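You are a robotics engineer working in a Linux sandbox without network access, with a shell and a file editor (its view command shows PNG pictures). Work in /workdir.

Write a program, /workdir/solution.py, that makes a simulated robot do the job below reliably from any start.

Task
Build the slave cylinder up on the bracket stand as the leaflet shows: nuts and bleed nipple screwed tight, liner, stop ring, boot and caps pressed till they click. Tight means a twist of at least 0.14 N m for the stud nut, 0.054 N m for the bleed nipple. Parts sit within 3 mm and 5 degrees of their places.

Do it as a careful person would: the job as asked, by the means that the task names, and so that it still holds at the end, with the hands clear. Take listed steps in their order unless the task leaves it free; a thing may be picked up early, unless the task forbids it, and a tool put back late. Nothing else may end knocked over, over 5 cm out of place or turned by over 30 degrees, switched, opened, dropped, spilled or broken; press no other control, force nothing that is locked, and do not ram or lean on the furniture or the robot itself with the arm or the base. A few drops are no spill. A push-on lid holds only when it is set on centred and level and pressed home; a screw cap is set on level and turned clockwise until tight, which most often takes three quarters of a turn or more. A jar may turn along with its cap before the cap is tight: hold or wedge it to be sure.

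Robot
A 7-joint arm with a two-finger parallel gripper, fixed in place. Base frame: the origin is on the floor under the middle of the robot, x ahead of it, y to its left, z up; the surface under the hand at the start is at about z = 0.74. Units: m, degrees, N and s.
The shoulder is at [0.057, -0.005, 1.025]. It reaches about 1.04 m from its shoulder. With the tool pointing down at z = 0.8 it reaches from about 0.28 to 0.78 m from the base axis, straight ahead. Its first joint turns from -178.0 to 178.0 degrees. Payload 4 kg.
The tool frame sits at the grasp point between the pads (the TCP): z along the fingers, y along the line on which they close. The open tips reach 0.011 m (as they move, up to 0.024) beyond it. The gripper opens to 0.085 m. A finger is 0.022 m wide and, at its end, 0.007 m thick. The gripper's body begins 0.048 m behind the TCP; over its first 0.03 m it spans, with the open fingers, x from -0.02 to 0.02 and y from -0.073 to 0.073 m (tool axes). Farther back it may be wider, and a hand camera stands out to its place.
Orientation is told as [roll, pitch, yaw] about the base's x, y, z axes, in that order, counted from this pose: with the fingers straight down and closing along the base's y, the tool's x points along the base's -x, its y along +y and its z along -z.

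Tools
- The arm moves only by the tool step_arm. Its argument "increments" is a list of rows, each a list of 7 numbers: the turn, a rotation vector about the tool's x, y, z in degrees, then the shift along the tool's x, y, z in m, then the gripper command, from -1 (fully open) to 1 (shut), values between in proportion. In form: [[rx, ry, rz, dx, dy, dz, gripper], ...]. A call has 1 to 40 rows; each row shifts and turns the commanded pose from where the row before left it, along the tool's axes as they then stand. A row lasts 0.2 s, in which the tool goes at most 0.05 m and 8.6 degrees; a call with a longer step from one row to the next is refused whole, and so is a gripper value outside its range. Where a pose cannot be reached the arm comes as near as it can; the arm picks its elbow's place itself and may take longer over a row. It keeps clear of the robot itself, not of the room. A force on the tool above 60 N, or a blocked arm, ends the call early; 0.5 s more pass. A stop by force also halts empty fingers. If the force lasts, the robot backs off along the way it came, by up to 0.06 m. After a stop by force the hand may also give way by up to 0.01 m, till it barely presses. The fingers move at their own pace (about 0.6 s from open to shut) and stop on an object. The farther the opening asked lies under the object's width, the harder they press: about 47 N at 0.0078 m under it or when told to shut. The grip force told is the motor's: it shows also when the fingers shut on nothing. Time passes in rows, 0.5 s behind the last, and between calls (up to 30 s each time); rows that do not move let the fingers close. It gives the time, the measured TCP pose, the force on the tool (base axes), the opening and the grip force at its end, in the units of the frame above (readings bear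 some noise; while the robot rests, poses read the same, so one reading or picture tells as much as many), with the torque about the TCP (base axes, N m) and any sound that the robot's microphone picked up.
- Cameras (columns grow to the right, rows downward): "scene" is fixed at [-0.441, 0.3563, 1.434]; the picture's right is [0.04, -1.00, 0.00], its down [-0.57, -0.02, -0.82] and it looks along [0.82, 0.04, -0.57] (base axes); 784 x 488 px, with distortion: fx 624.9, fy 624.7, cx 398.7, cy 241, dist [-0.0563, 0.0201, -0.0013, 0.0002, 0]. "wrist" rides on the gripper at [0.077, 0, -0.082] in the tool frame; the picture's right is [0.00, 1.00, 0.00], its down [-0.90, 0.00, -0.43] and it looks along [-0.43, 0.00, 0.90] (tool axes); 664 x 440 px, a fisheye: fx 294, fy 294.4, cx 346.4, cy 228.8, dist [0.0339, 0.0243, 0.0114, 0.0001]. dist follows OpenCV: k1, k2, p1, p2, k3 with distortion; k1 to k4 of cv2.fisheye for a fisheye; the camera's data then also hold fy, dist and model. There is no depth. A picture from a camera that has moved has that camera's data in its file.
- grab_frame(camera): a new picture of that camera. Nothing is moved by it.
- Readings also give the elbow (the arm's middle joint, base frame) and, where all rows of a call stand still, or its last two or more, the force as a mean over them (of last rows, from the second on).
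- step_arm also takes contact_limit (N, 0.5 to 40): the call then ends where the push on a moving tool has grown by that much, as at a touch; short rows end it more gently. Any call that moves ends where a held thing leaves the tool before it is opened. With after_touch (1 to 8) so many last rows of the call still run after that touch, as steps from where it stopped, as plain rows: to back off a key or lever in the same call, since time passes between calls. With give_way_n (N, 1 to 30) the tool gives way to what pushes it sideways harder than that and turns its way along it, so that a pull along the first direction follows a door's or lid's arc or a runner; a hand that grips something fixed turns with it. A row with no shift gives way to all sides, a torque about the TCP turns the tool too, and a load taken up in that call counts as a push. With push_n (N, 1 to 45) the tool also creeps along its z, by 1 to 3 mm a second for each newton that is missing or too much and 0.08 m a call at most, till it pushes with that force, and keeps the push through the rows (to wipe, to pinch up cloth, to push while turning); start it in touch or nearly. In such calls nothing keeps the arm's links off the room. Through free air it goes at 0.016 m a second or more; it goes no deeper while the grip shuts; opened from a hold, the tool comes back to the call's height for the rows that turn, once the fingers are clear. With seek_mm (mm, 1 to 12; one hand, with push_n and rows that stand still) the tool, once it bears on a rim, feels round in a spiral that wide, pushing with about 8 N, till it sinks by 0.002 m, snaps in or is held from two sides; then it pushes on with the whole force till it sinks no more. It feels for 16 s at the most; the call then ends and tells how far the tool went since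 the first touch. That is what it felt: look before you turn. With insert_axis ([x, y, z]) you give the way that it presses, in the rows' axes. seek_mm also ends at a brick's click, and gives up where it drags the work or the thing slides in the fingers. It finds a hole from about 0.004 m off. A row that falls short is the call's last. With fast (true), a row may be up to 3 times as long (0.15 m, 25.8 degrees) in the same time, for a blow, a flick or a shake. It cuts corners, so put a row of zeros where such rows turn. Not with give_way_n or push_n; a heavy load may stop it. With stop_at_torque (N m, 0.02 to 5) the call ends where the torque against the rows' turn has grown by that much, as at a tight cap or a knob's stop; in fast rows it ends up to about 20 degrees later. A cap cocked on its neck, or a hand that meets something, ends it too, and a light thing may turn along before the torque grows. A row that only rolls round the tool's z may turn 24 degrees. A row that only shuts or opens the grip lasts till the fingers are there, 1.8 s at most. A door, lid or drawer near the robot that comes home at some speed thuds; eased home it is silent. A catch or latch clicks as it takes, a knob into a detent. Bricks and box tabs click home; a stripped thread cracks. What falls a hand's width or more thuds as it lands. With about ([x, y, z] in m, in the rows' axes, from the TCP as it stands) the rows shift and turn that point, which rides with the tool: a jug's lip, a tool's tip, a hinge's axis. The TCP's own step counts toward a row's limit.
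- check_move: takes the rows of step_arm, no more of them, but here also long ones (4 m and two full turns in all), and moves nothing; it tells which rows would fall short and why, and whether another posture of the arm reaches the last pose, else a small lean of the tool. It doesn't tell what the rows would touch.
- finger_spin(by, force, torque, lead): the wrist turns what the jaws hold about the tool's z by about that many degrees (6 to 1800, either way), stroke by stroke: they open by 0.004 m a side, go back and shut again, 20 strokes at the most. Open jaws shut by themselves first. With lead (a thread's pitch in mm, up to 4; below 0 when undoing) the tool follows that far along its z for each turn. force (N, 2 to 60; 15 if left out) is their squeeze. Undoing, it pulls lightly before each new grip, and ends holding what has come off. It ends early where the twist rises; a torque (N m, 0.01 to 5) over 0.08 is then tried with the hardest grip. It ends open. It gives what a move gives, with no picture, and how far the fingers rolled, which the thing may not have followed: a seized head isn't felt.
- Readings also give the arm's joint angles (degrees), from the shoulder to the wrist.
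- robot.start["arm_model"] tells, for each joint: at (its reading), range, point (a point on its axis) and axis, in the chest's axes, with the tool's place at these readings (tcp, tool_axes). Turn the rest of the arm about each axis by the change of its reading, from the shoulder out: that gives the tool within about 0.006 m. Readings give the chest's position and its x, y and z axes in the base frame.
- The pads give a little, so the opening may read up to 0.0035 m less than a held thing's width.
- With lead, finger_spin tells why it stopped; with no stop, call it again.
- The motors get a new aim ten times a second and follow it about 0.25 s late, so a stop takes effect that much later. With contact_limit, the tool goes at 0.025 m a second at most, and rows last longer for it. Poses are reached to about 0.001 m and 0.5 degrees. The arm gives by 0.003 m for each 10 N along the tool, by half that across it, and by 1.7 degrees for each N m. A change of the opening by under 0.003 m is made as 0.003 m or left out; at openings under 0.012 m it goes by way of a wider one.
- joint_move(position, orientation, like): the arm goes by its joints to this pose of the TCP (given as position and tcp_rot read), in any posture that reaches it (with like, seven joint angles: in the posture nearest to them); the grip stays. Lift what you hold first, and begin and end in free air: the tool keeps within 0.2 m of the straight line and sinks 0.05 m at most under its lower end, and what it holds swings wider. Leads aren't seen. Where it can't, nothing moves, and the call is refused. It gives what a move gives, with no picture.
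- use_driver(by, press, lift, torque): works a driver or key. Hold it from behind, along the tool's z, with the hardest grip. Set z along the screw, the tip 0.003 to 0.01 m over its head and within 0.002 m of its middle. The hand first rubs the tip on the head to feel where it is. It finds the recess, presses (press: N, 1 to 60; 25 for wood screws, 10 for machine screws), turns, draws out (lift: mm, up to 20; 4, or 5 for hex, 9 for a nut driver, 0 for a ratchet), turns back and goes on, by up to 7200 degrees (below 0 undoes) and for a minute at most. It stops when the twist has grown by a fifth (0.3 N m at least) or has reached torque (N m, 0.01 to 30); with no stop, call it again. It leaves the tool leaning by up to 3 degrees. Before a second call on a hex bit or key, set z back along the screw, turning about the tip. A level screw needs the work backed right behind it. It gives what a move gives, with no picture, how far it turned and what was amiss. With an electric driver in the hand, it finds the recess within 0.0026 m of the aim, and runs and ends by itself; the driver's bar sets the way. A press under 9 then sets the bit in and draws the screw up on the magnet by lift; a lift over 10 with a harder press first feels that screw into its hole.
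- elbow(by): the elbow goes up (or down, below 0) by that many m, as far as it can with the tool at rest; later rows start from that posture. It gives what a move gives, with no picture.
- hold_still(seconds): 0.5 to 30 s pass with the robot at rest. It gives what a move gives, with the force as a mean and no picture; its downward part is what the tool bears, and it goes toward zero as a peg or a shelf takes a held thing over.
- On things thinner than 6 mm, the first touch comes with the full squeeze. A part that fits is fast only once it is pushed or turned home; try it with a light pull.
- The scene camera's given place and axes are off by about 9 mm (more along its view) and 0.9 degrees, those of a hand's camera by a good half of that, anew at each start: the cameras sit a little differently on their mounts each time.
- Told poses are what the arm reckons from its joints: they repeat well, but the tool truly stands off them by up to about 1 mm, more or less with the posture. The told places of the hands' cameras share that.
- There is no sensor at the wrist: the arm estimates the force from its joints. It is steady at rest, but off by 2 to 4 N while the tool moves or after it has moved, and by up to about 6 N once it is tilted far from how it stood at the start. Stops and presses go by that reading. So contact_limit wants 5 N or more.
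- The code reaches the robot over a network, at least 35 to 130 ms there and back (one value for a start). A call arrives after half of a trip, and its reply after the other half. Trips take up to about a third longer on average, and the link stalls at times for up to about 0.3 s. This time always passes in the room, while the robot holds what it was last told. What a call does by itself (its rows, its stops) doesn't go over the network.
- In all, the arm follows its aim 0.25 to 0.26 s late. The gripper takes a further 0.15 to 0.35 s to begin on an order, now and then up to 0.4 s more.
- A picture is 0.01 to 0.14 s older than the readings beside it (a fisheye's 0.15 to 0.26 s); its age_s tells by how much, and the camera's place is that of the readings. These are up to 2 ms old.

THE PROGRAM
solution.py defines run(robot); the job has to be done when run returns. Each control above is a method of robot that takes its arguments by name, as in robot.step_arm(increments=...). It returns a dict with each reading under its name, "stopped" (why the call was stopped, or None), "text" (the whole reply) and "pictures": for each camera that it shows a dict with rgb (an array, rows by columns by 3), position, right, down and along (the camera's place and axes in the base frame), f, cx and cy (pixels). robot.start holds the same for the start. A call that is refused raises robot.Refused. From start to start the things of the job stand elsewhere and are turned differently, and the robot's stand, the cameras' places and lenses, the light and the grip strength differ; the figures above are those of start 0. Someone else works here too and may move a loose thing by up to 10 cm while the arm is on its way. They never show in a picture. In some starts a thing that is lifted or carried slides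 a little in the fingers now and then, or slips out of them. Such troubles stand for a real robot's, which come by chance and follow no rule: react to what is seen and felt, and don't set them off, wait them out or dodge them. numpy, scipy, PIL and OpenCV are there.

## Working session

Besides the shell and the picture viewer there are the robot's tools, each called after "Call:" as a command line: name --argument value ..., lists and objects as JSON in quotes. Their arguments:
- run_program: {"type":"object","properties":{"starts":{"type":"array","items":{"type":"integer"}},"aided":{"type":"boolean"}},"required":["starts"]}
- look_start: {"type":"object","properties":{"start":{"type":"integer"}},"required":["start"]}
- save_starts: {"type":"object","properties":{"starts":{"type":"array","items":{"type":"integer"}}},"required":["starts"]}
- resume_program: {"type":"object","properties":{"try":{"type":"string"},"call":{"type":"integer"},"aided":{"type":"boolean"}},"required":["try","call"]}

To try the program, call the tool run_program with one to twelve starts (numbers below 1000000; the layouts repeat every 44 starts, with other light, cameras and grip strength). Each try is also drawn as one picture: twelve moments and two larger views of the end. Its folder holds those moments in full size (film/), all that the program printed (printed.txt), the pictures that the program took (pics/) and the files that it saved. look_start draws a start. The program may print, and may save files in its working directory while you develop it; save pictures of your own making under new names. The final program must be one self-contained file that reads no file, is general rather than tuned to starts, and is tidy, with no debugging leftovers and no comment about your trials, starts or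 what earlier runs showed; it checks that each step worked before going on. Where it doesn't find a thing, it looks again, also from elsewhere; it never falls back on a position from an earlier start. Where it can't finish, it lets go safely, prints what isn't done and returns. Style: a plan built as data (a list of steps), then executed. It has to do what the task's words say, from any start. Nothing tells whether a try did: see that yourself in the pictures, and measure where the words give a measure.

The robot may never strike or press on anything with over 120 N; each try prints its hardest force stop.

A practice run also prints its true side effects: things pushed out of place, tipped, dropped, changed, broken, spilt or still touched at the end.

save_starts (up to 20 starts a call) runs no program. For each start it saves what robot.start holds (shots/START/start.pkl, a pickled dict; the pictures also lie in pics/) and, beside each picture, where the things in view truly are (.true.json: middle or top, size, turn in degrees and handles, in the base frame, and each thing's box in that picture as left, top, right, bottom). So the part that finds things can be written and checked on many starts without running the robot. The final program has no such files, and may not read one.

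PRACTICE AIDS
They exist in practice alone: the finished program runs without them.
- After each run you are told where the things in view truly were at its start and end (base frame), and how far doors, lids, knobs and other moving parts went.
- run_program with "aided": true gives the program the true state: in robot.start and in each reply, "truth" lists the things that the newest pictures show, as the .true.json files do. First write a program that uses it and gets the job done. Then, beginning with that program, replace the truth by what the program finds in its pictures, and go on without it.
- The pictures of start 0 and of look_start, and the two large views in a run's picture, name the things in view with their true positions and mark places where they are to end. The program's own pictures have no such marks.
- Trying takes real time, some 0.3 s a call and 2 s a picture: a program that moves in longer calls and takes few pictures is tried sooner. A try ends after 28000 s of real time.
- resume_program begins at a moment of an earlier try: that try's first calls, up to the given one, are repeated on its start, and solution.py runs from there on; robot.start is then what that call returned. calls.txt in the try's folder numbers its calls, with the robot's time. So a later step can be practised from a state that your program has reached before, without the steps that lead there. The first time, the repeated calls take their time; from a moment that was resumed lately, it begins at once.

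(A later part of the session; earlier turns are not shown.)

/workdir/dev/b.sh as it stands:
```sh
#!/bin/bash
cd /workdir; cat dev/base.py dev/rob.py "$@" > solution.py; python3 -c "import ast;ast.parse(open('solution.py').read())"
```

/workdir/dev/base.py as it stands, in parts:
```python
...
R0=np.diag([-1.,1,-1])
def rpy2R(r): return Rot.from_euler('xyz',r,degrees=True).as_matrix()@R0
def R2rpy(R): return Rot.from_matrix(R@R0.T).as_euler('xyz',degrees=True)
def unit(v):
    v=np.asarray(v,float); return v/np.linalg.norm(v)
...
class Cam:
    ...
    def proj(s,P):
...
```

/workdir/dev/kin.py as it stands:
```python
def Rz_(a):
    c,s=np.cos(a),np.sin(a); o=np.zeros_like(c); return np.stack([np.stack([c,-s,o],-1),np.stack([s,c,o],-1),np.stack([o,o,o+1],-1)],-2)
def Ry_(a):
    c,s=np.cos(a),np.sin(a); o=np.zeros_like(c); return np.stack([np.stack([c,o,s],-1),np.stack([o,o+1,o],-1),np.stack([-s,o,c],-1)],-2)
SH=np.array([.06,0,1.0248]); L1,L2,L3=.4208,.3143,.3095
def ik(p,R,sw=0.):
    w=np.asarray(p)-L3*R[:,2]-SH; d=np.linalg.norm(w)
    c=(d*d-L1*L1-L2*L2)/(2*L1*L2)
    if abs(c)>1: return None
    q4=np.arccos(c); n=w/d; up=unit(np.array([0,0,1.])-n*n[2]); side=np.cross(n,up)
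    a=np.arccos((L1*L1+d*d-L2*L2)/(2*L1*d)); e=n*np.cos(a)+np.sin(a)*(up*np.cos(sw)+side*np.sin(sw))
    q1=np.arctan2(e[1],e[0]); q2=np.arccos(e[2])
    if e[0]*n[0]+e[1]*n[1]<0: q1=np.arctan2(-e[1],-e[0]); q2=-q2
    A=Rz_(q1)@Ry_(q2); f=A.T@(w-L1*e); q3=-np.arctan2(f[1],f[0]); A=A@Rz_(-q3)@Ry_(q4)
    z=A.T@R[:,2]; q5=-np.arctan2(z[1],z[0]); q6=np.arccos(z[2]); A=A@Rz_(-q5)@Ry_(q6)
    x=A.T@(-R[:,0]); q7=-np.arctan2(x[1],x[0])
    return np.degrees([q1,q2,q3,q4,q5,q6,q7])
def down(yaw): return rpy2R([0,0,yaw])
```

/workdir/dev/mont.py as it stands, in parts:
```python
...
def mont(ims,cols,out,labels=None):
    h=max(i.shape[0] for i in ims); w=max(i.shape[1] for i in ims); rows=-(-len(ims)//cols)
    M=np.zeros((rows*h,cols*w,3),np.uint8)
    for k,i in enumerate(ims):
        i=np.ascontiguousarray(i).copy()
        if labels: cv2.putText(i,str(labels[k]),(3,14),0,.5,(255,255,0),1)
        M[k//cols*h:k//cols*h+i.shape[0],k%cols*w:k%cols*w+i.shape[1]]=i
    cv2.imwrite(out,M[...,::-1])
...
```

```bash
cd /workdir/runs/007_start3; cut -c1-200 printed.txt | sed 's/ T \[[^]]*\]//; s/stop None//; s/gap 0.085. gf 0..//' | head -112
```

```text
jm [50.9 16.4 -0.  95.8  0.  67.8 -5.9] t 5.7 p [0.3182, 0.3181, 1.0003] r [0.0, -0.1, -135.2] F [-1.2, -0.4, 2.3]  q [50.6, 16.5, -0.2, 95.7, 0.1, 68.0, -6.0] st
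   err [ 0.  -0.1  0.3] [-0.07  0.07 -0.2 ]
   err [-0.1  0.1 -0.6] [-0.07  0.07  0.4 ]
   err [-0.2 -0.2 -0.2] [ 0.28 -0.14 -0.2 ]
   err [0.  0.3 0.2] [-0.07  0.07 -0.2 ]
   err [0.1 0.3 0.1] [-0.07  0.07 -0.2 ]
   err [0.2 0.3 0.1] [-0.07  0.07 -0.2 ]
   err [0.1 0.3 0.1] [-0.07  0.07 -0.2 ]
   err [0.1 0.3 0.1] [-0.07  0.07 -0.2 ]
   err [ 1.2 -0.5  0.5] [-0.07  0.07 -0.2 ]
   err [ 1.1 -0.4  0.4] [-0.07  0.07 -0.2 ]
   err [ 1.1 -0.4  0.4] [-0.07  0.07 -0.2 ]
 t 18.0 p [0.3683, 0.2968, 1.0003] r [-0.1, 0.1, 90.0] F [-0.2, -0.5, 1.2]  q [61.7, 19.2, 24.5, 93.1, -8.2, 69.4, -125.6] 
   err [ 0.6 -0.2  0.3] [-0.1 -0.1  0. ]
 t 19.9 p [0.3669, 0.2973, 1.0001] r [0.1, 0.2, 135.5] F [0.0, 0.8, 1.4]  q [54.9, 18.7, 14.8, 93.0, -4.9, 69.1, -83.6] 
   err [-0.8  0.3  0.1] [-0.21 -0.07  0.5 ]
 t 21.9 p [0.3673, 0.2968, 1.0005] r [-0.2, -0.2, 179.9] F [1.9, -0.8, 1.4]  q [47.9, 18.5, 5.8, 92.7, -2.3, 68.9, -41.6] 
   err [-0.4 -0.2  0.5] [ 0.2  0.2 -0.1]
 t 23.8 p [0.3678, 0.2969, 0.9999] r [0.1, 0.2, -135.1] F [1.6, -0.1, 0.9]  q [43.1, 18.6, -1.0, 92.8, 0.5, 68.4, 0.7] 
   err [ 0.1 -0.1 -0.1] [ 0.07 -0.21 -0.1 ]
 t 25.8 p [0.3682, 0.2972, 1.0002] r [-0.2, 0.0, -90.0] F [-0.5, -0.8, 2.3]  q [36.1, 19.4, -10.4, 92.0, 3.5, 69.1, 42.9] 
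   err [0.5 0.2 0.2] [0.  0.2 0. ]
 t 27.7 p [0.3675, 0.2965, 0.9997] r [-0.1, 0.0, -45.2] F [0.0, -0.1, 0.7]  q [29.4, 20.1, -19.9, 92.0, 7.2, 69.2, 84.1] 
   err [-0.2 -0.5 -0.3] [-0.07  0.07 -0.2 ]
 t 29.7 p [0.3673, 0.2973, 1.0002] r [0.1, -0.1, 0.3] F [0.6, -0.4, 1.6]  q [23.5, 21.2, -28.4, 91.9, 10.6, 69.4, 126.2] 
   err [-0.4  0.3  0.2] [ 0.1 -0.1  0.3]
 t 31.0 p [0.3678, 0.2974, 0.9002] r [0.1, -0.1, 0.1] F [-0.2, 0.5, 0.5]  q [25.3, 28.3, -26.6, 102.1, 15.4, 53.1, 121.7] 
   err [0.1 0.4 0.2] [ 0.1 -0.1  0.1]
 t 33.0 p [0.3678, 0.2971, 0.9009] r [0.0, 0.0, -45.5] F [-0.2, 0.2, 0.1]  q [33.9, 26.4, -14.0, 102.3, 7.8, 52.2, 83.3] 
   err [0.1 0.1 0.9] [ 0.   0.  -0.5]
 t 34.9 p [0.3677, 0.2963, 0.8995] r [-0.2, 0.1, -90.0] F [1.5, -0.4, 0.9]  q [41.0, 25.7, -3.6, 102.7, 1.7, 51.7, 44.6] 
   err [ 0.  -0.7 -0.5] [0.1 0.2 0. ]
 t 36.9 p [0.3677, 0.2973, 0.8994] r [0.1, 0.0, -134.7] F [-0.2, 0.0, 1.0]  q [50.1, 25.6, 8.7, 103.0, -4.7, 51.8, 5.9] 
   err [ 0.   0.3 -0.6] [-0.07 -0.07  0.3 ]
 t 38.9 p [0.3677, 0.2976, 0.9005] r [-0.2, 0.0, 179.9] F [0.6, -0.9, -0.1]  q [57.6, 25.9, 19.3, 103.4, -10.7, 52.4, -33.6] 
   err [0.  0.6 0.5] [ 0.2 -0.  -0.1]
 t 40.8 p [0.3681, 0.2963, 0.9003] r [0.0, 0.2, 134.9] F [1.1, 1.0, 0.3]  q [66.4, 27.4, 32.0, 103.8, -17.4, 53.7, -72.0] 
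   err [ 0.4 -0.7  0.3] [-0.14 -0.14 -0.1 ]
 t 42.8 p [0.3679, 0.2971, 0.8999] r [-0.2, 0.1, 89.9] F [0.1, -1.0, 1.0]  q [73.7, 29.7, 43.2, 104.1, -24.1, 55.7, -110.5] 
   err [ 0.2  0.1 -0.1] [-0.1 -0.2 -0.1]
 t 46.9 p [0.4457, 0.3325, 0.884] r [-0.2, -0.4, -134.3] F [-1.2, 0.0, 1.8]  q [44.7, 36.0, 6.8, 87.1, -5.0, 57.6, 9.2] 
   err [ 0.2  0.2 -1. ] [-0.14  0.42  0.7 ]
 t 50.1 p [0.4445, 0.3327, 0.8852] r [0.1, -0.1, 134.6] F [0.7, 0.2, 0.5]  q [58.5, 37.6, 29.3, 88.2, -20.3, 59.6, -69.3] 
   err [-1.   0.4  0.2] [ 0.    0.14 -0.4 ]
 t 55.2 p [0.4446, 0.332, 0.8849] r [0.3, -0.2, -10.9] F [-0.1, 0.2, 1.2]  q [76.6, 85.2, 117.7, 89.7, -85.1, 117.4, -175.5] 
   err [-0.9 -0.3 -0.1] [ 0.17 -0.32 34.1 ]
 t 56.1 p [0.4438, 0.3313, 0.8849] r [0.4, -0.2, -10.9] F [0.8, 0.4, 1.2]  q [76.7, 85.1, 117.6, 89.9, -85.0, 117.4, -175.3] 
   err [ 76.1 -78.8  -0.1] [ 0.26 -0.37 34.1 ]
 t 57.1 p [0.4426, 0.3305, 0.8848] r [0.4, -0.2, -11.3] F [0.2, 0.3, 1.1]  q [76.8, 85.1, 117.6, 90.2, -84.9, 117.4, -175.6] 
   err [ 74.9 -79.6  -0.2] [-9.000e-02 -5.400e-01  1.237e+02]
 t 61.6 p [0.3678, 0.4104, 0.886] r [-0.2, -0.3, 135.3] F [0.5, -0.7, 1.1]  q [92.5, 64.3, 89.2, 88.4, -64.7, 90.0, -49.0] 
   err [0.1 0.3 1. ] [0.35 0.07 0.3 ]
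 t 63.1 p [0.3679, 0.4097, 0.8845] r [-0.2, 20.3, 134.9] F [-0.9, 0.0, 1.9]  q [101.6, 72.9, 95.5, 84.0, -55.9, 86.8, -60.2] 
   err [ 0.2 -0.4 -0.5] [-0.08 -0.34 -0.03]
 t 66.3 p [0.3683, 0.4096, 0.8847] r [-0.2, 19.8, -135.0] F [-0.5, 0.1, 0.3]  q [101.8, 49.1, 79.0, 110.6, -69.3, 54.9, 50.4] 
   err [ 0.6 -0.5 -0.3] [-0.01  0.27  0.07]
 t 69.4 p [0.367, 0.4108, 0.8854] r [0.3, 19.7, -45.0] F [0.6, -1.5, 0.9]  q [72.2, 45.8, 54.0, 90.4, -56.2, 77.0, 131.7] 
   err [-0.7  0.7  0.4] [-0.01 -0.41 -0.1 ]
 t 70.8 p [0.4451, 0.3314, 0.8843] r [-0.4, 20.2, -45.2] F [-0.4, 1.1, 1.6]  q [58.1, 48.2, 53.6, 85.7, -54.0, 82.6, 141.0] 
   err [-0.4 -0.9 -0.7] [-0.12  0.41 -0.06]
 t 74.0 p [0.4455, 0.333, 0.8849] r [0.0, 20.0, -135.0] F [0.5, 0.7, 1.2]  q [86.6, 47.2, 77.3, 111.5, -71.3, 56.8, 66.3] 
   err [ 0.   0.7 -0.1] [ 0. -0.  0.]
 t 77.1 p [0.4455, 0.3321, 0.8846] r [0.0, 20.1, 134.8] F [0.4, -0.5, 1.2]  q [92.2, 72.1, 96.2, 89.7, -57.6, 81.9, -46.0] 
   err [ 0.  -0.2 -0.4] [-0.07 -0.07 -0.2 ]
 t 79.0 p [0.4454, 0.3326, 0.886] r [-0.1, -25.0, 135.0] F [-0.3, -0.7, 0.3]  q [62.0, 59.5, 73.9, 85.2, -69.8, 100.5, -29.5] 
   err [-0.1  0.3  1. ] [ 0.06 -0.06 -0.04]
 t 84.0 p [0.4457, 0.3325, 0.8852] r [-0.1, -25.1, -8.7] F [-0.3, 0.6, 1.7]  q [95.3, 87.1, 116.6, 106.0, -81.1, 89.5, -175.4] 
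   err [0.2 0.2 0.2] [-0.13 -0.05 36.26]
 t 85.8 p [0.4423, 0.3344, 0.885] r [0.2, -24.6, -9.3] F [-0.6, 0.5, 0.0]  q [90.5, 95.8, 128.0, 105.8, -87.5, 103.6, -175.5] 
   err [ 233.7 -135.8    0. ] [-11.23 -22.34  35.19]
 t 86.7 p [0.4423, 0.3344, 0.885] r [0.2, -24.6, -9.3] F [-0.6, 0.5, 0.0]  q [90.5, 95.8, 128.0, 105.8, -87.5, 103.6, -175.5] 
   err [ 233.7 -135.8    0. ] [-28.71  -9.5  123.44]
 t 91.7 p [0.2214, 0.4614, 0.8844] r [-1.8, 0.0, 151.1] F [1.1, 0.3, 1.9]  q [108.5, 85.7, 118.9, 95.4, -83.8, 117.0, -39.6] 
   err [12.8 -8.8 -0.6] [ 1.64 -0.75 -8.9 ]
 t 92.6 p [0.2215, 0.4614, 0.8845] r [-1.9, -0.1, 151.0] F [1.0, 0.3, 1.8]  q [108.5, 85.7, 118.8, 95.5, -83.8, 117.0, -39.7] 
   err [12.9 -8.8 -0.5] [10.06 17.53 -8.58]
 t 93.6 p [0.2211, 0.4617, 0.8845] r [-1.9, 0.4, 151.5] F [1.5, 0.2, 0.4]  q [108.7, 85.8, 119.0, 95.3, -83.6, 116.8, -39.5] 
   err [12.5 -8.5 -0.5] [ -1.02  21.06 -72.4 ]
 t 94.8 p [0.2206, 0.4626, 0.8842] r [-3.2, 0.6, 159.1] F [0.7, -0.6, 1.1]  q [108.8, 86.7, 120.4, 96.8, -85.1, 117.5, -31.4] 
   err [12.  -7.6 -0.8] [ -20.13   18.26 -153.3 ]
g-0.5 t 102.1 p [0.3189, 0.2473, 0.9003] r [0.1, -0.3, -135.0] F [0.9, -0.6, 1.2] gap 0.0644 gf 0.0 q [96.7, 60.9, 104.2, 116.8, -57.7, 88.5, 68.3] 
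g0 t 104.7 p [0.318, 0.2477, 0.8993] r [0.0, -0.3, -135.0] F [-0.1, -0.7, 0.5] gap 0.0423 gf 0.1 q [96.9, 61.0, 104.2, 117.0, -57.8, 88.4, 68.3] 
g0.5 t 107.2 p [0.3181, 0.2479, 0.9003] r [-0.1, 0.2, -135.0] F [-0.1, 0.3, 0.5] gap 0.0212 gf 0.1 q [97.0, 60.7, 104.4, 117.3, -57.9, 88.2, 68.6] 
g0.75 t 109.8 p [0.3189, 0.2474, 0.9003] r [0.0, 0.2, -135.0] F [0.0, 0.8, 0.2] gap 0.0104 gf 0.1 q [96.9, 60.7, 104.4, 117.3, -57.9, 88.1, 68.7] 
g1 t 112.4 p [0.3175, 0.2471, 0.8992] r [0.1, -0.3, -135.0] F [-0.3, -0.9, 0.4] gap 0.0 gf 33.2 q [96.9, 60.9, 104.2, 117.1, -57.7, 88.2, 68.4] 
 t 113.9 p [0.3182, 0.2477, 0.7905] r [0.1, -0.3, -135.0] F [0.5, -0.2, 1.7] gap 0.0 gf 33.0 q [93.3, 71.2, 91.9, 123.9, -72.9, 81.2, 74.6] 
touch t 118.2 p [0.3187, 0.2479, 0.7759] r [0.1, -0.3, -135.0] F [0.4, -1.0, 1.8] gap 0.0 gf 33.1 q [92.8, 72.5, 89.9, 124.4, -75.2, 80.1, 75.2] stop stopped in row 18: the force
t: 118.2
position: [0.3187, 0.2479, 0.7759]
tcp_rot: [0.1, -0.3, -135.0]
ft_force: [0.4, -1.0, 1.8]
ft_torque: [0.23, 0.04, -0.03]
finger_gap: 0.0
grasp_force: 33.1
joint angles: [92.8, 72.5, 89.9, 124.4, -75.2, 80.1, 75.2]
elbow: [0.0522, 0.403, 1.1451]
joints allow a turn about the tool's z of: [250.0, -240.0]
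chest position: [-0.0, 0.0, 1.0248]
chest axes: [[1.0, 0.0, 0.0], [0.0, 1.0, 0.0], [0.0, 0.0, 1.0]]
stopped in row 18: the force on the tool changed by as much as was asked; the commanded pose now lies on the row's line, as far along as the tool got
 t 119.4 p [0.3187, 0.248, 0.7759] r [0.1, -0.3, -135.0] F [0.5, -0.8, 1.5] gap 0.0 gf 32.9 q [92.8, 72.5, 89.9, 124.4, -75.2, 80.1, 75.2] 
push t 120.6 p [0.3187, 0.248, 0.7759] r [0.0, -0.2, -135.0] F [0.0, -1.2, 4.1] gap 0.0 gf 36.2 q [92.8, 72.4, 89.8, 124.4, -75.2, 80.1, 75.3] 
push t 121.8 p [0.3187, 0.248, 0.7759] r [0.0, -0.2, -135.0] F [-0.5, -1.6, 6.6] gap 0.0 gf 36.1 q [92.8, 72.4, 89.8, 124.5, -75.3, 80.0, 75.3] 
push t 123.1 p [0.3187, 0.248, 0.7759] r [0.0, -0.1, -135.0] F [-0.9, -1.9, 9.0] gap 0.0 gf 35.8 q [92.8, 72.4, 89.8, 124.5, -75.3, 80.0, 75.4] 
push t 124.3 p [0.3187, 0.2479, 0.7759] r [0.0, -0.1, -135.0] F [-1.4, -2.3, 11.5] gap 0.0 gf 36.3 q [92.8, 72.4, 89.8, 124.6, -75.4, 80.0, 75.4] 
push t 125.5 p [0.3187, 0.2479, 0.7758] r [0.0, -0.1, -135.0] F [-1.9, -2.5, 14.2] gap 0.0 gf 35.8 q [92.8, 72.4, 89.8, 124.6, -75.4, 79.9, 75.4] 
back t 126.7 p [0.3187, 0.248, 0.7759] r [0.0, -0.1, -135.0] F [-1.4, -2.2, 11.6] gap 0.0 gf 36.0 q [92.8, 72.3, 89.8, 124.6, -75.4, 79.9, 75.4] 
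back t 128.0 p [0.3187, 0.248, 0.7759] r [0.0, -0.1, -135.0] F [-1.0, -1.9, 9.0] gap 0.0 gf 36.1 q [92.8, 72.3, 89.7, 124.5, -75.3, 79.9, 75.4] 
back t 129.2 p [0.3187, 0.248, 0.7759] r [0.0, -0.2, -135.0] F [-0.5, -1.5, 6.6] gap 0.0 gf 35.5 q [92.8, 72.3, 89.7, 124.5, -75.3, 79.9, 75.3] 
back t 130.4 p [0.3187, 0.248, 0.7759] r [0.0, -0.2, -135.0] F [0.0, -1.0, 4.2] gap 0.0 gf 35.9 q [92.8, 72.3, 89.7, 124.4, -75.2, 79.9, 75.2] 
back t 131.6 p [0.3187, 0.248, 0.7759] r [0.1, -0.3, -135.0] F [0.4, -1.2, 1.3] gap 0.0 gf 33.0 q [92.8, 72.3, 89.7, 124.4, -75.1, 79.9, 75.2] 
back t 132.8 p [0.3186, 0.2479, 0.7768] r [0.1, -0.3, -135.0] F [0.6, -0.5, 1.0] gap 0.0 gf 32.9 q [92.8, 72.2, 89.8, 124.3, -75.0, 79.9, 75.1] 
```

```bash
cd /workdir; cat > dev/rob.py <<'E'
import time
class Rob:
    def __init__(s,robot):
        s.r=robot; s.g=-1.; s.upd(robot.start); s.n=0; s.cp=s.p.copy(); s.cR=s.R.copy(); s.t0=time.time()
    def upd(s,o):
        s.o=o; s.p=np.array(o['position']); s.R=rpy2R(o['tcp_rot']); return o
    def rows(s,p,R,g=None,step=.04,ang=8.):
        p0=s.cp; Ra=s.cR
        g=s.g if g is None else g
        rv=Rot.from_matrix(Ra.T@R).as_rotvec(); d=np.asarray(p)-p0
        n=max(1,int(math.ceil(max(np.linalg.norm(d)/step,np.degrees(np.linalg.norm(rv))/ang))))
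        out=[]; Rc=Ra.copy()
        for i in range(n):
            out.append([*np.degrees(rv/n),*(Rc.T@d/n),g]); Rc=Rc@Rot.from_rotvec(rv/n).as_matrix()
        return [[float(x) for x in r] for r in out]
    def go(s,p=None,R=None,g=None,step=.04,ang=8.,still=0,**kw):
        R=s.cR if R is None else R; p=s.cp if p is None else np.array(p,float)
        if g is not None: s.g=g
        rows=s.rows(p,R,g,step,ang)+[[0,0,0,0,0,0,float(s.g)]]*still
        while rows:
            o=s.upd(s.r.step_arm(increments=rows[:40],**kw)); rows=rows[40:]
            if o['stopped']: break
        if o['stopped'] or 'push_n' in kw or 'give_way_n' in kw: s.cp,s.cR=s.p.copy(),(R if 'give_way_n' not in kw and np.allclose(R,s.cR) else s.R.copy())
        else: s.cp,s.cR=p.copy(),R.copy()
        return o
    def jm(s,p,R,sw=0.):
        q=ik(p,R,sw); s.upd(s.r.joint_move(position=[float(x) for x in p],orientation=[float(x) for x in R2rpy(R)],like=[float(x) for x in q])); s.cp,s.cR=np.array(p,float),R.copy()
    def err(s,p=None,R=None):
        p=s.cp if p is None else p; R=s.cR if R is None else R
        return f"e{((s.p-p)*1000).round(1)} a{np.degrees(Rot.from_matrix(s.R@R.T).as_rotvec()).round(1)}"
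    def log(s,tag=''):
        o=s.o; print(tag,f"w{time.time()-s.t0:.0f}",'t',o['t'],'p',o['position'],s.err(),'F',o['ft_force'],'T',o['ft_torque'],'gap',o['finger_gap'],'gf',o['grasp_force'],o['stopped'] or '',{k:v for k,v in o.items() if k not in KNOWN} or '')
    def shot(s,name=None,cam='wrist'):
        o=s.r.grab_frame(camera=cam); p=o['pictures'][cam]
        if name: pickle.dump({'pic':p,'p':s.p,'R':s.R,'o':{k:v for k,v in s.o.items() if k!='pictures'},'truth':o.get('truth')},open(name+'.pkl','wb'))
        return p
KNOWN=['stopped', 'text', 't', 'position', 'tcp_rot', 'ft_force', 'ft_torque', 'finger_gap', 'grasp_force', 'joint angles', 'elbow', "joints allow a turn about the tool's z of", 'chest position', 'chest axes', 'truth', 'pictures','mean force']
def frameR(z,x):
    z=unit(z); x=unit(np.asarray(x,float)-z*np.dot(x,z)); return np.array([x,np.cross(z,x),z]).T
CAMP=np.array([.077,0,-.082]); CAMA=np.array([-.432,0,.902])
U=np.array([.70711,-.70711,0]); V=np.array([.70711,.70711,0]); Z=np.array([0,0,1.])
E
cat > dev/e4.py <<'E'
def run(robot):
    r=Rob(robot); O=.55*V; rng=np.random.default_rng(0)
    p=O+.08*U+.9*Z; R=down(225); r.jm(p,R)
    def L(t): print(t,f"{time.time()-r.t0:.1f}",r.o['t'],r.err(p,R),'cmd',((r.cp-p)*1000).round(2),r.o['ft_force'])
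    L('jm')
    for i in range(6):
        r.go(p+.02*Z); r.go(p); L('same')
    for i in range(6):
        r.go(p+.02*unit(rng.normal(size=3))); r.go(p); L('rand')
    for i in range(10):
        r.go(r.cp+[.0002,0,0]); L('x+')
    for i in range(10):
        r.go(r.cp-[.0002,0,0]); L('x-')
    for k in range(3):
        r.go(p+.02*unit(rng.normal(size=3))); r.go(p); L('rand')
        for i in range(4):
            r.go(r.cp+(p-r.p)); L(' corr')
    r.go(p); L('back')
    for i in range(8):
        r.go(r.cp-.001*Z); L('z-')
    r.upd(robot.hold_still(seconds=3)); L('hold')
    r.go(p+.01*Z);r.go(p,step=.001); L('slow')
    r.go(p+.01*Z);r.go(p,step=.001); L('slow')
    r.go(p+.01*Z);r.go(p,step=.001); L('slow')
    for i in range(3):
        r.jm(p+.1*Z,R); r.jm(p,R); L('jm')
    r.shot(); L('shot')
E
dev/b.sh dev/kin.py dev/e4.py
```

```text
(no output)
```

Call:
run_program --starts '[3]'

```text
start 3: the program ran to its end; ended at 88 s after 86 calls; force stops 0; side effects: none; picture: runs/008_start3/film.png
truly, at the start (base frame, m): flange gasket middle [0.199, 0.628, 0.761], turned -45.0 degrees; cylinder barrel middle [0.205, 0.464, 0.793], turned -45.0 degrees; thick washer middle [0.12, 0.566, 0.761], turned -45.0 degrees; thick washer middle [0.156, 0.53, 0.761], turned -45.0 degrees; return spring middle [0.709, 0.184, 0.769], turned 13.0 degrees; cup seal middle [0.517, 0.025, 0.757], turned -139.0 degrees; cylinder piston middle [0.522, 0.189, 0.765], turned -55.0 degrees; clutch rod middle [0.672, 0.17, 0.789], turned -45.0 degrees; steel liner middle [0.279, 0.541, 0.76], turned -45.0 degrees; stud nut middle [0.081, 0.527, 0.763], turned -45.0 degrees; stud nut middle [0.117, 0.491, 0.763], turned -45.0 degrees; brass stop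 ring middle [0.556, 0.282, 0.756], turned 135.0 degrees; bleed nipple middle [0.601, 0.265, 0.758], turned -110.0 degrees; red dust cap middle [0.546, -0.073, 0.746], turned -91.0 degrees; rubber boot middle [0.668, 0.072, 0.77], turned -166.0 degrees; blue rod tip middle [0.636, 0.154, 0.76], turned -76.0 degrees
truly, at the end (base frame, m): flange gasket middle [0.199, 0.628, 0.761], turned -45.0 degrees; cylinder barrel middle [0.205, 0.464, 0.793], turned -45.0 degrees; thick washer middle [0.12, 0.566, 0.761], turned -45.0 degrees; thick washer middle [0.156, 0.53, 0.761], turned -45.0 degrees; return spring middle [0.709, 0.184, 0.769], turned 13.0 degrees; cup seal middle [0.517, 0.025, 0.757], turned -139.0 degrees; cylinder piston middle [0.522, 0.189, 0.765], turned -55.0 degrees; clutch rod middle [0.672, 0.17, 0.789], turned -45.0 degrees; steel liner middle [0.279, 0.541, 0.76], turned -45.0 degrees; stud nut middle [0.081, 0.527, 0.763], turned -45.0 degrees; stud nut middle [0.117, 0.491, 0.763], turned -45.0 degrees; brass stop ring middle [0.556, 0.282, 0.756], turned 135.0 degrees; bleed nipple middle [0.601, 0.265, 0.758], turned -110.0 degrees; red dust cap middle [0.546, -0.073, 0.746], turned -91.0 degrees; rubber boot middle [0.668, 0.072, 0.77], turned -166.0 degrees; blue rod tip middle [0.636, 0.154, 0.76], turned -76.0 degrees
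 0.7]
 corr 24.0 44.8 e[0.  0.1 0. ] a[0.1 0.1 0. ] cmd [ 0.26 -0.12  0.1 ] [1.6, 0.3, 0.6]
 corr 24.6 45.6 e[0.  0.1 0.1] a[0.2 0.1 0. ] cmd [ 0.24 -0.17  0.1 ] [1.6, 0.2, 0.6]
 corr 25.0 46.4 e[0.  0.1 0.1] a[0.1 0.1 0. ] cmd [ 0.22 -0.23  0.  ] [1.6, 0.2, 0.6]
rand 25.8 48.1 e[ 0.5 -0.6  0.2] a[ 0.1 -0.  -0.1] cmd [0. 0. 0.] [0.6, 0.9, 0.5]
 corr 26.2 48.9 e[-0.5  0.3  0. ] a[0.1 0.1 0. ] cmd [-0.52  0.64 -0.2 ] [0.0, -0.3, 0.7]
 corr 26.6 49.7 e[-0.4  0.2  0.2] a[0.2 0.1 0. ] cmd [-0.04  0.38 -0.2 ] [0.0, -0.3, 0.6]
 corr 27.0 50.5 e[-0.1 -0.2 -0.6] a[ 0.1  0.1 -0.1] cmd [ 0.34  0.23 -0.4 ] [-0.5, -0.8, 1.2]
 corr 27.6 51.4 e[-0.1  0.1  0. ] a[0.2 0.1 0. ] cmd [0.42 0.47 0.2 ] [-0.5, -1.1, 0.9]
rand 28.5 53.0 e[-0.3 -0.3 -0.5] a[0.2 0.1 0. ] cmd [0. 0. 0.] [0.0, 1.0, 0.5]
 corr 29.0 53.8 e[0.5 0.6 0.1] a[0.1 0.1 0. ] cmd [0.28 0.34 0.5 ] [0.2, 0.4, 0.9]
 corr 29.4 54.6 e[-0.1 -0.2  0. ] a[0.2 0.1 0. ] cmd [-0.24 -0.22  0.4 ] [0.8, -0.4, 0.2]
 corr 29.9 55.5 e[-0.1 -0.2  0. ] a[0.2 0.1 0. ] cmd [-0.16  0.03  0.4 ] [0.7, -0.3, 0.2]
 corr 30.4 56.3 e[-0.1 -0.2  0. ] a[0.1 0.1 0. ] cmd [-0.08  0.27  0.4 ] [0.8, -0.3, 0.1]
back 31.0 57.1 e[-0.1 -0.2  0. ] a[0.1 0.1 0. ] cmd [0. 0. 0.] [0.8, -0.3, 0.1]
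z- 31.4 57.9 e[ 0.  -0.3 -1. ] a[0.1 0.1 0. ] cmd [ 0.  0. -1.] [0.5, -0.1, 0.8]
z- 31.8 58.7 e[-0.1 -0.1 -2.1] a[0.1 0.1 0. ] cmd [ 0.  0. -2.] [-0.2, 0.3, 1.4]
z- 32.2 59.6 e[-0.3 -0.1 -3.3] a[0.1 0.1 0. ] cmd [ 0.  0. -3.] [0.3, 0.2, 0.5]
z- 32.6 60.4 e[-0.4 -0.3 -4.2] a[0.1 0.1 0. ] cmd [ 0.  0. -4.] [1.0, 0.4, 2.4]
z- 33.0 61.2 e[-0.2 -0.2 -5.1] a[0.1 0.1 0. ] cmd [ 0.  0. -5.] [0.5, -1.6, 1.0]
z- 33.4 62.0 e[-0.3 -0.2 -6.3] a[0.1 0.1 0. ] cmd [ 0.  0. -6.] [0.3, -0.8, 1.7]
z- 34.0 62.9 e[-0.1 -0.1 -7. ] a[0.2 0.1 0. ] cmd [ 0.  0. -7.] [0.3, -0.9, 1.5]
z- 34.4 63.7 e[-0.3 -0.3 -7.4] a[0.1 0.1 0. ] cmd [ 0.  0. -8.] [0.3, -0.9, 1.4]
hold 36.1 67.3 e[-0.2 -0.4 -8.5] a[0.2 0.1 0. ] cmd [ 0.  0. -8.] [-0.3, -0.7, 0.1]
slow 37.9 70.9 e[ 0.   0.1 -0.1] a[0.1 0.1 0. ] cmd [0. 0. 0.] [-0.2, 0.9, 1.4]
slow 39.5 74.6 e[0.  0.5 0.1] a[0.1 0.1 0. ] cmd [0. 0. 0.] [1.5, 0.2, 1.3]
slow 41.3 78.2 e[-0.2  0.2  0.6] a[0.1 0.1 0. ] cmd [0. 0. 0.] [1.0, -0.9, 1.4]
jm 43.1 81.4 e[ 0.1  0.1 -0.1] a[ 0.1  0.1 -0.1] cmd [0. 0. 0.] [-0.1, 0.4, 1.7]
jm 44.5 84.7 e[ 0.4  0.1 -0.4] a[0.1 0.1 0. ] cmd [0. 0. 0.] [0.8, 0.0, 1.4]
jm 46.2 87.9 e[ 0.1 -0.2 -0.4] a[0.1 0.1 0. ] cmd [0. 0. 0.] [0.8, 0.2, 1.6]
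shot 47.3 87.9 e[ 0.1 -0.2 -0.4] a[0.1 0.1 0. ] cmd [0. 0. 0.] [0.8, 0.2, 1.6]
```

```bash
cd /workdir; cat runs/008*/printed.txt | head -48
```

```text
jm 2.3 5.2 e[ 0.2 -0.2 -0.2] a[ 0.1  0.1 -0.1] cmd [0. 0. 0.] [0.9, -0.5, 0.1]
same 3.3 6.8 e[0.4 0.3 0.1] a[0.1 0.1 0. ] cmd [0. 0. 0.] [0.1, 0.5, 1.6]
same 4.1 8.5 e[-0.1 -0.3  0.3] a[ 0.2  0.1 -0.1] cmd [0. 0. 0.] [-0.1, 0.2, 0.7]
same 5.0 10.3 e[ 0.1 -0.3  0.4] a[0.2 0.1 0. ] cmd [0. 0. 0.] [-0.2, 0.1, 0.7]
same 6.2 11.9 e[-0.2 -0.5 -0.3] a[0.1 0.1 0. ] cmd [0. 0. 0.] [-0.7, 0.1, 2.7]
same 7.2 13.6 e[0.4 0.1 0.2] a[ 0.1  0.1 -0.1] cmd [0. 0. 0.] [1.0, -0.2, 1.2]
same 8.0 15.2 e[0.3 0.2 0.2] a[ 0.1  0.1 -0.1] cmd [0. 0. 0.] [0.1, -1.0, 0.2]
rand 9.0 16.8 e[0.1 0.2 0.3] a[ 0.2  0.1 -0.1] cmd [0. 0. 0.] [1.2, -0.1, 0.9]
rand 9.9 18.5 e[0.2 0.1 0. ] a[ 0.1  0.1 -0.1] cmd [0. 0. 0.] [0.4, -0.6, 1.3]
rand 10.7 20.1 e[-0.4 -0.5 -0.5] a[0.3 0.  0. ] cmd [0. 0. 0.] [0.5, -0.5, -0.1]
rand 11.4 21.8 e[0.1 0.1 0. ] a[ 0.1  0.2 -0.1] cmd [0. 0. 0.] [0.6, -0.6, 1.5]
rand 12.4 23.4 e[ 0.  -0.4  0.4] a[ 0.2  0.2 -0.1] cmd [0. 0. 0.] [0.8, -1.2, 0.2]
rand 13.1 25.1 e[ 0.5 -0.1 -0.4] a[ 0.1  0.1 -0.1] cmd [0. 0. 0.] [0.1, 0.1, -0.9]
x+ 13.5 25.9 e[ 0.3 -0.1 -0.3] a[0.2 0.1 0. ] cmd [0.2 0.  0. ] [0.0, 0.2, -0.8]
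x+ 13.9 26.7 e[ 0.3 -0.1 -0.2] a[0.2 0.1 0. ] cmd [0.4 0.  0. ] [0.0, 0.2, -0.8]
x+ 14.3 27.5 e[ 0.3 -0.1 -0.3] a[0.1 0.1 0. ] cmd [0.6 0.  0. ] [0.1, 0.2, -0.8]
x+ 14.9 28.3 e[ 0.3 -0.1 -0.3] a[0.2 0.1 0. ] cmd [0.8 0.  0. ] [0.1, 0.2, -0.8]
x+ 15.4 29.2 e[ 0.3 -0.1 -0.3] a[0.2 0.1 0. ] cmd [1. 0. 0.] [0.1, 0.2, -0.8]
x+ 15.9 30.0 e[ 0.3 -0.1 -0.3] a[0.1 0.1 0. ] cmd [1.2 0.  0. ] [0.1, 0.2, -0.8]
x+ 16.4 30.8 e[ 1.3 -0.  -0.2] a[ 0.1  0.1 -0.1] cmd [1.4 0.  0. ] [-0.4, 0.9, 0.6]
x+ 16.8 31.6 e[0.9 0.2 0.1] a[0.2 0.1 0. ] cmd [1.6 0.  0. ] [-0.6, 0.6, -0.3]
x+ 17.4 32.5 e[0.9 0.2 0.1] a[0.2 0.1 0. ] cmd [1.8 0.  0. ] [-0.6, 0.5, -0.3]
x+ 17.8 33.3 e[0.9 0.2 0.1] a[0.1 0.1 0. ] cmd [2. 0. 0.] [-0.6, 0.5, -0.3]
x- 18.4 34.1 e[0.9 0.2 0.1] a[0.1 0.1 0. ] cmd [1.8 0.  0. ] [-0.6, 0.5, -0.3]
x- 18.8 34.9 e[0.9 0.2 0.1] a[0.2 0.1 0. ] cmd [1.6 0.  0. ] [-0.7, 0.6, -0.3]
x- 19.2 35.7 e[0.9 0.2 0.1] a[0.1 0.1 0. ] cmd [1.4 0.  0. ] [-0.6, 0.6, -0.4]
x- 19.6 36.6 e[0.9 0.2 0.1] a[0.2 0.1 0. ] cmd [1.2 0.  0. ] [-0.6, 0.6, -0.4]
x- 20.0 37.4 e[0.9 0.1 0.1] a[0.1 0.1 0. ] cmd [1. 0. 0.] [-0.7, 0.6, -0.4]
x- 20.4 38.2 e[0.9 0.2 0.1] a[0.2 0.1 0. ] cmd [0.8 0.  0. ] [-0.6, 0.6, -0.3]
x- 20.8 39.0 e[0.9 0.2 0.1] a[0.1 0.1 0. ] cmd [0.6 0.  0. ] [-0.6, 0.5, -0.3]
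x- 21.5 39.9 e[0.9 0.2 0.1] a[0.2 0.1 0. ] cmd [0.4 0.  0. ] [-0.6, 0.5, -0.3]
x- 21.9 40.7 e[0.9 0.2 0.1] a[0.1 0.1 0. ] cmd [0.2 0.  0. ] [-0.6, 0.5, -0.4]
x- 22.3 41.5 e[-0.4 -0.1  0.2] a[0.2 0.1 0. ] cmd [0. 0. 0.] [0.3, -0.5, 1.1]
rand 23.2 43.1 e[-0.3  0.1 -0.2] a[0.2 0.1 0. ] cmd [0. 0. 0.] [1.1, -0.3, 1.3]
 corr 23.6 44.0 e[0.  0.1 0.1] a[ 0.2  0.1 -0.1] cmd [ 0.28 -0.06  0.2 ] [1.6, 0.2, 0.7]
 corr 24.0 44.8 e[0.  0.1 0. ] a[0.1 0.1 0. ] cmd [ 0.26 -0.12  0.1 ] [1.6, 0.3, 0.6]
 corr 24.6 45.6 e[0.  0.1 0.1] a[0.2 0.1 0. ] cmd [ 0.24 -0.17  0.1 ] [1.6, 0.2, 0.6]
 corr 25.0 46.4 e[0.  0.1 0.1] a[0.1 0.1 0. ] cmd [ 0.22 -0.23  0.  ] [1.6, 0.2, 0.6]
rand 25.8 48.1 e[ 0.5 -0.6  0.2] a[ 0.1 -0.  -0.1] cmd [0. 0. 0.] [0.6, 0.9, 0.5]
 corr 26.2 48.9 e[-0.5  0.3  0. ] a[0.1 0.1 0. ] cmd [-0.52  0.64 -0.2 ] [0.0, -0.3, 0.7]
 corr 26.6 49.7 e[-0.4  0.2  0.2] a[0.2 0.1 0. ] cmd [-0.04  0.38 -0.2 ] [0.0, -0.3, 0.6]
 corr 27.0 50.5 e[-0.1 -0.2 -0.6] a[ 0.1  0.1 -0.1] cmd [ 0.34  0.23 -0.4 ] [-0.5, -0.8, 1.2]
 corr 27.6 51.4 e[-0.1  0.1  0. ] a[0.2 0.1 0. ] cmd [0.42 0.47 0.2 ] [-0.5, -1.1, 0.9]
rand 28.5 53.0 e[-0.3 -0.3 -0.5] a[0.2 0.1 0. ] cmd [0. 0. 0.] [0.0, 1.0, 0.5]
 corr 29.0 53.8 e[0.5 0.6 0.1] a[0.1 0.1 0. ] cmd [0.28 0.34 0.5 ] [0.2, 0.4, 0.9]
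 corr 29.4 54.6 e[-0.1 -0.2  0. ] a[0.2 0.1 0. ] cmd [-0.24 -0.22  0.4 ] [0.8, -0.4, 0.2]
 corr 29.9 55.5 e[-0.1 -0.2  0. ] a[0.2 0.1 0. ] cmd [-0.16  0.03  0.4 ] [0.7, -0.3, 0.2]
 corr 30.4 56.3 e[-0.1 -0.2  0. ] a[0.1 0.1 0. ] cmd [-0.08  0.27  0.4 ] [0.8, -0.3, 0.1]
```

```bash
cd /workdir; cat > dev/cal1.py <<'E'
import sys,time; sys.path.insert(0,'/workdir/dev')
from base import *
from scipy.optimize import least_squares
U=np.array([.70711,-.70711,0]); V=np.array([.70711,.70711,0]); Z=np.array([0,0,1.]); O=.55*V
def load(d,n):
    s=pickle.load(open(f'/workdir/runs/{d}/{n}.pkl','rb')); c=Cam(s['pic']); c.tp=s['p']; c.tR=s['R']; c.p0=c.p.copy(); c.R0=c.R.copy(); c.o=s['o']; return c
def apply(c,x,e=None):
    c.p=c.p0+c.R0@x[:3]; c.R=c.R0@Rot.from_rotvec(x[3:6]).as_matrix()
    if e is not None: c.p=c.p+e[:3]; c.R=Rot.from_rotvec(e[3:6]).as_matrix()@c.R
def ortho(c,z=.752,res=.001,box=(-.45,.45,-.27,.15)):
    X,Y=np.meshgrid(np.arange(box[0],box[1],res),np.arange(box[3],box[2],-res))
    P=O+X[...,None]*U+Y[...,None]*V+z*Z; uv=c.proj(P).astype(np.float32)
    return cv2.remap(c.rgb,uv[...,0],uv[...,1],cv2.INTER_CUBIC),P,uv
if __name__=='__main__':
    cs=[load('007_start3',f'k{k}') for k in range(14)]
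    for c in cs[:3]: print((c.tR.T@(c.p-c.tp)).round(4),(c.tR.T@c.R).round(4).tolist())
    from mont import mont
    mont([ortho(cs[k])[0] for k in (0,3,5,7,10,12)],2,'/workdir/pics/t.png')
E
python3 dev/cal1.py
```

```text
[ 0.0765 -0.     -0.0823] [[0.0018, -0.9026, -0.4306], [1.0, 0.0013, 0.0014], [-0.0007, -0.4306, 0.9026]]
[ 0.0769 -0.     -0.0817] [[-0.0006, -0.9019, -0.432], [1.0, -0.0007, 0.0001], [-0.0003, -0.432, 0.9019]]
[ 0.0772 -0.     -0.0819] [[0.0002, -0.9018, -0.4322], [1.0, 0.0004, -0.0004], [0.0005, -0.4322, 0.9018]]
```

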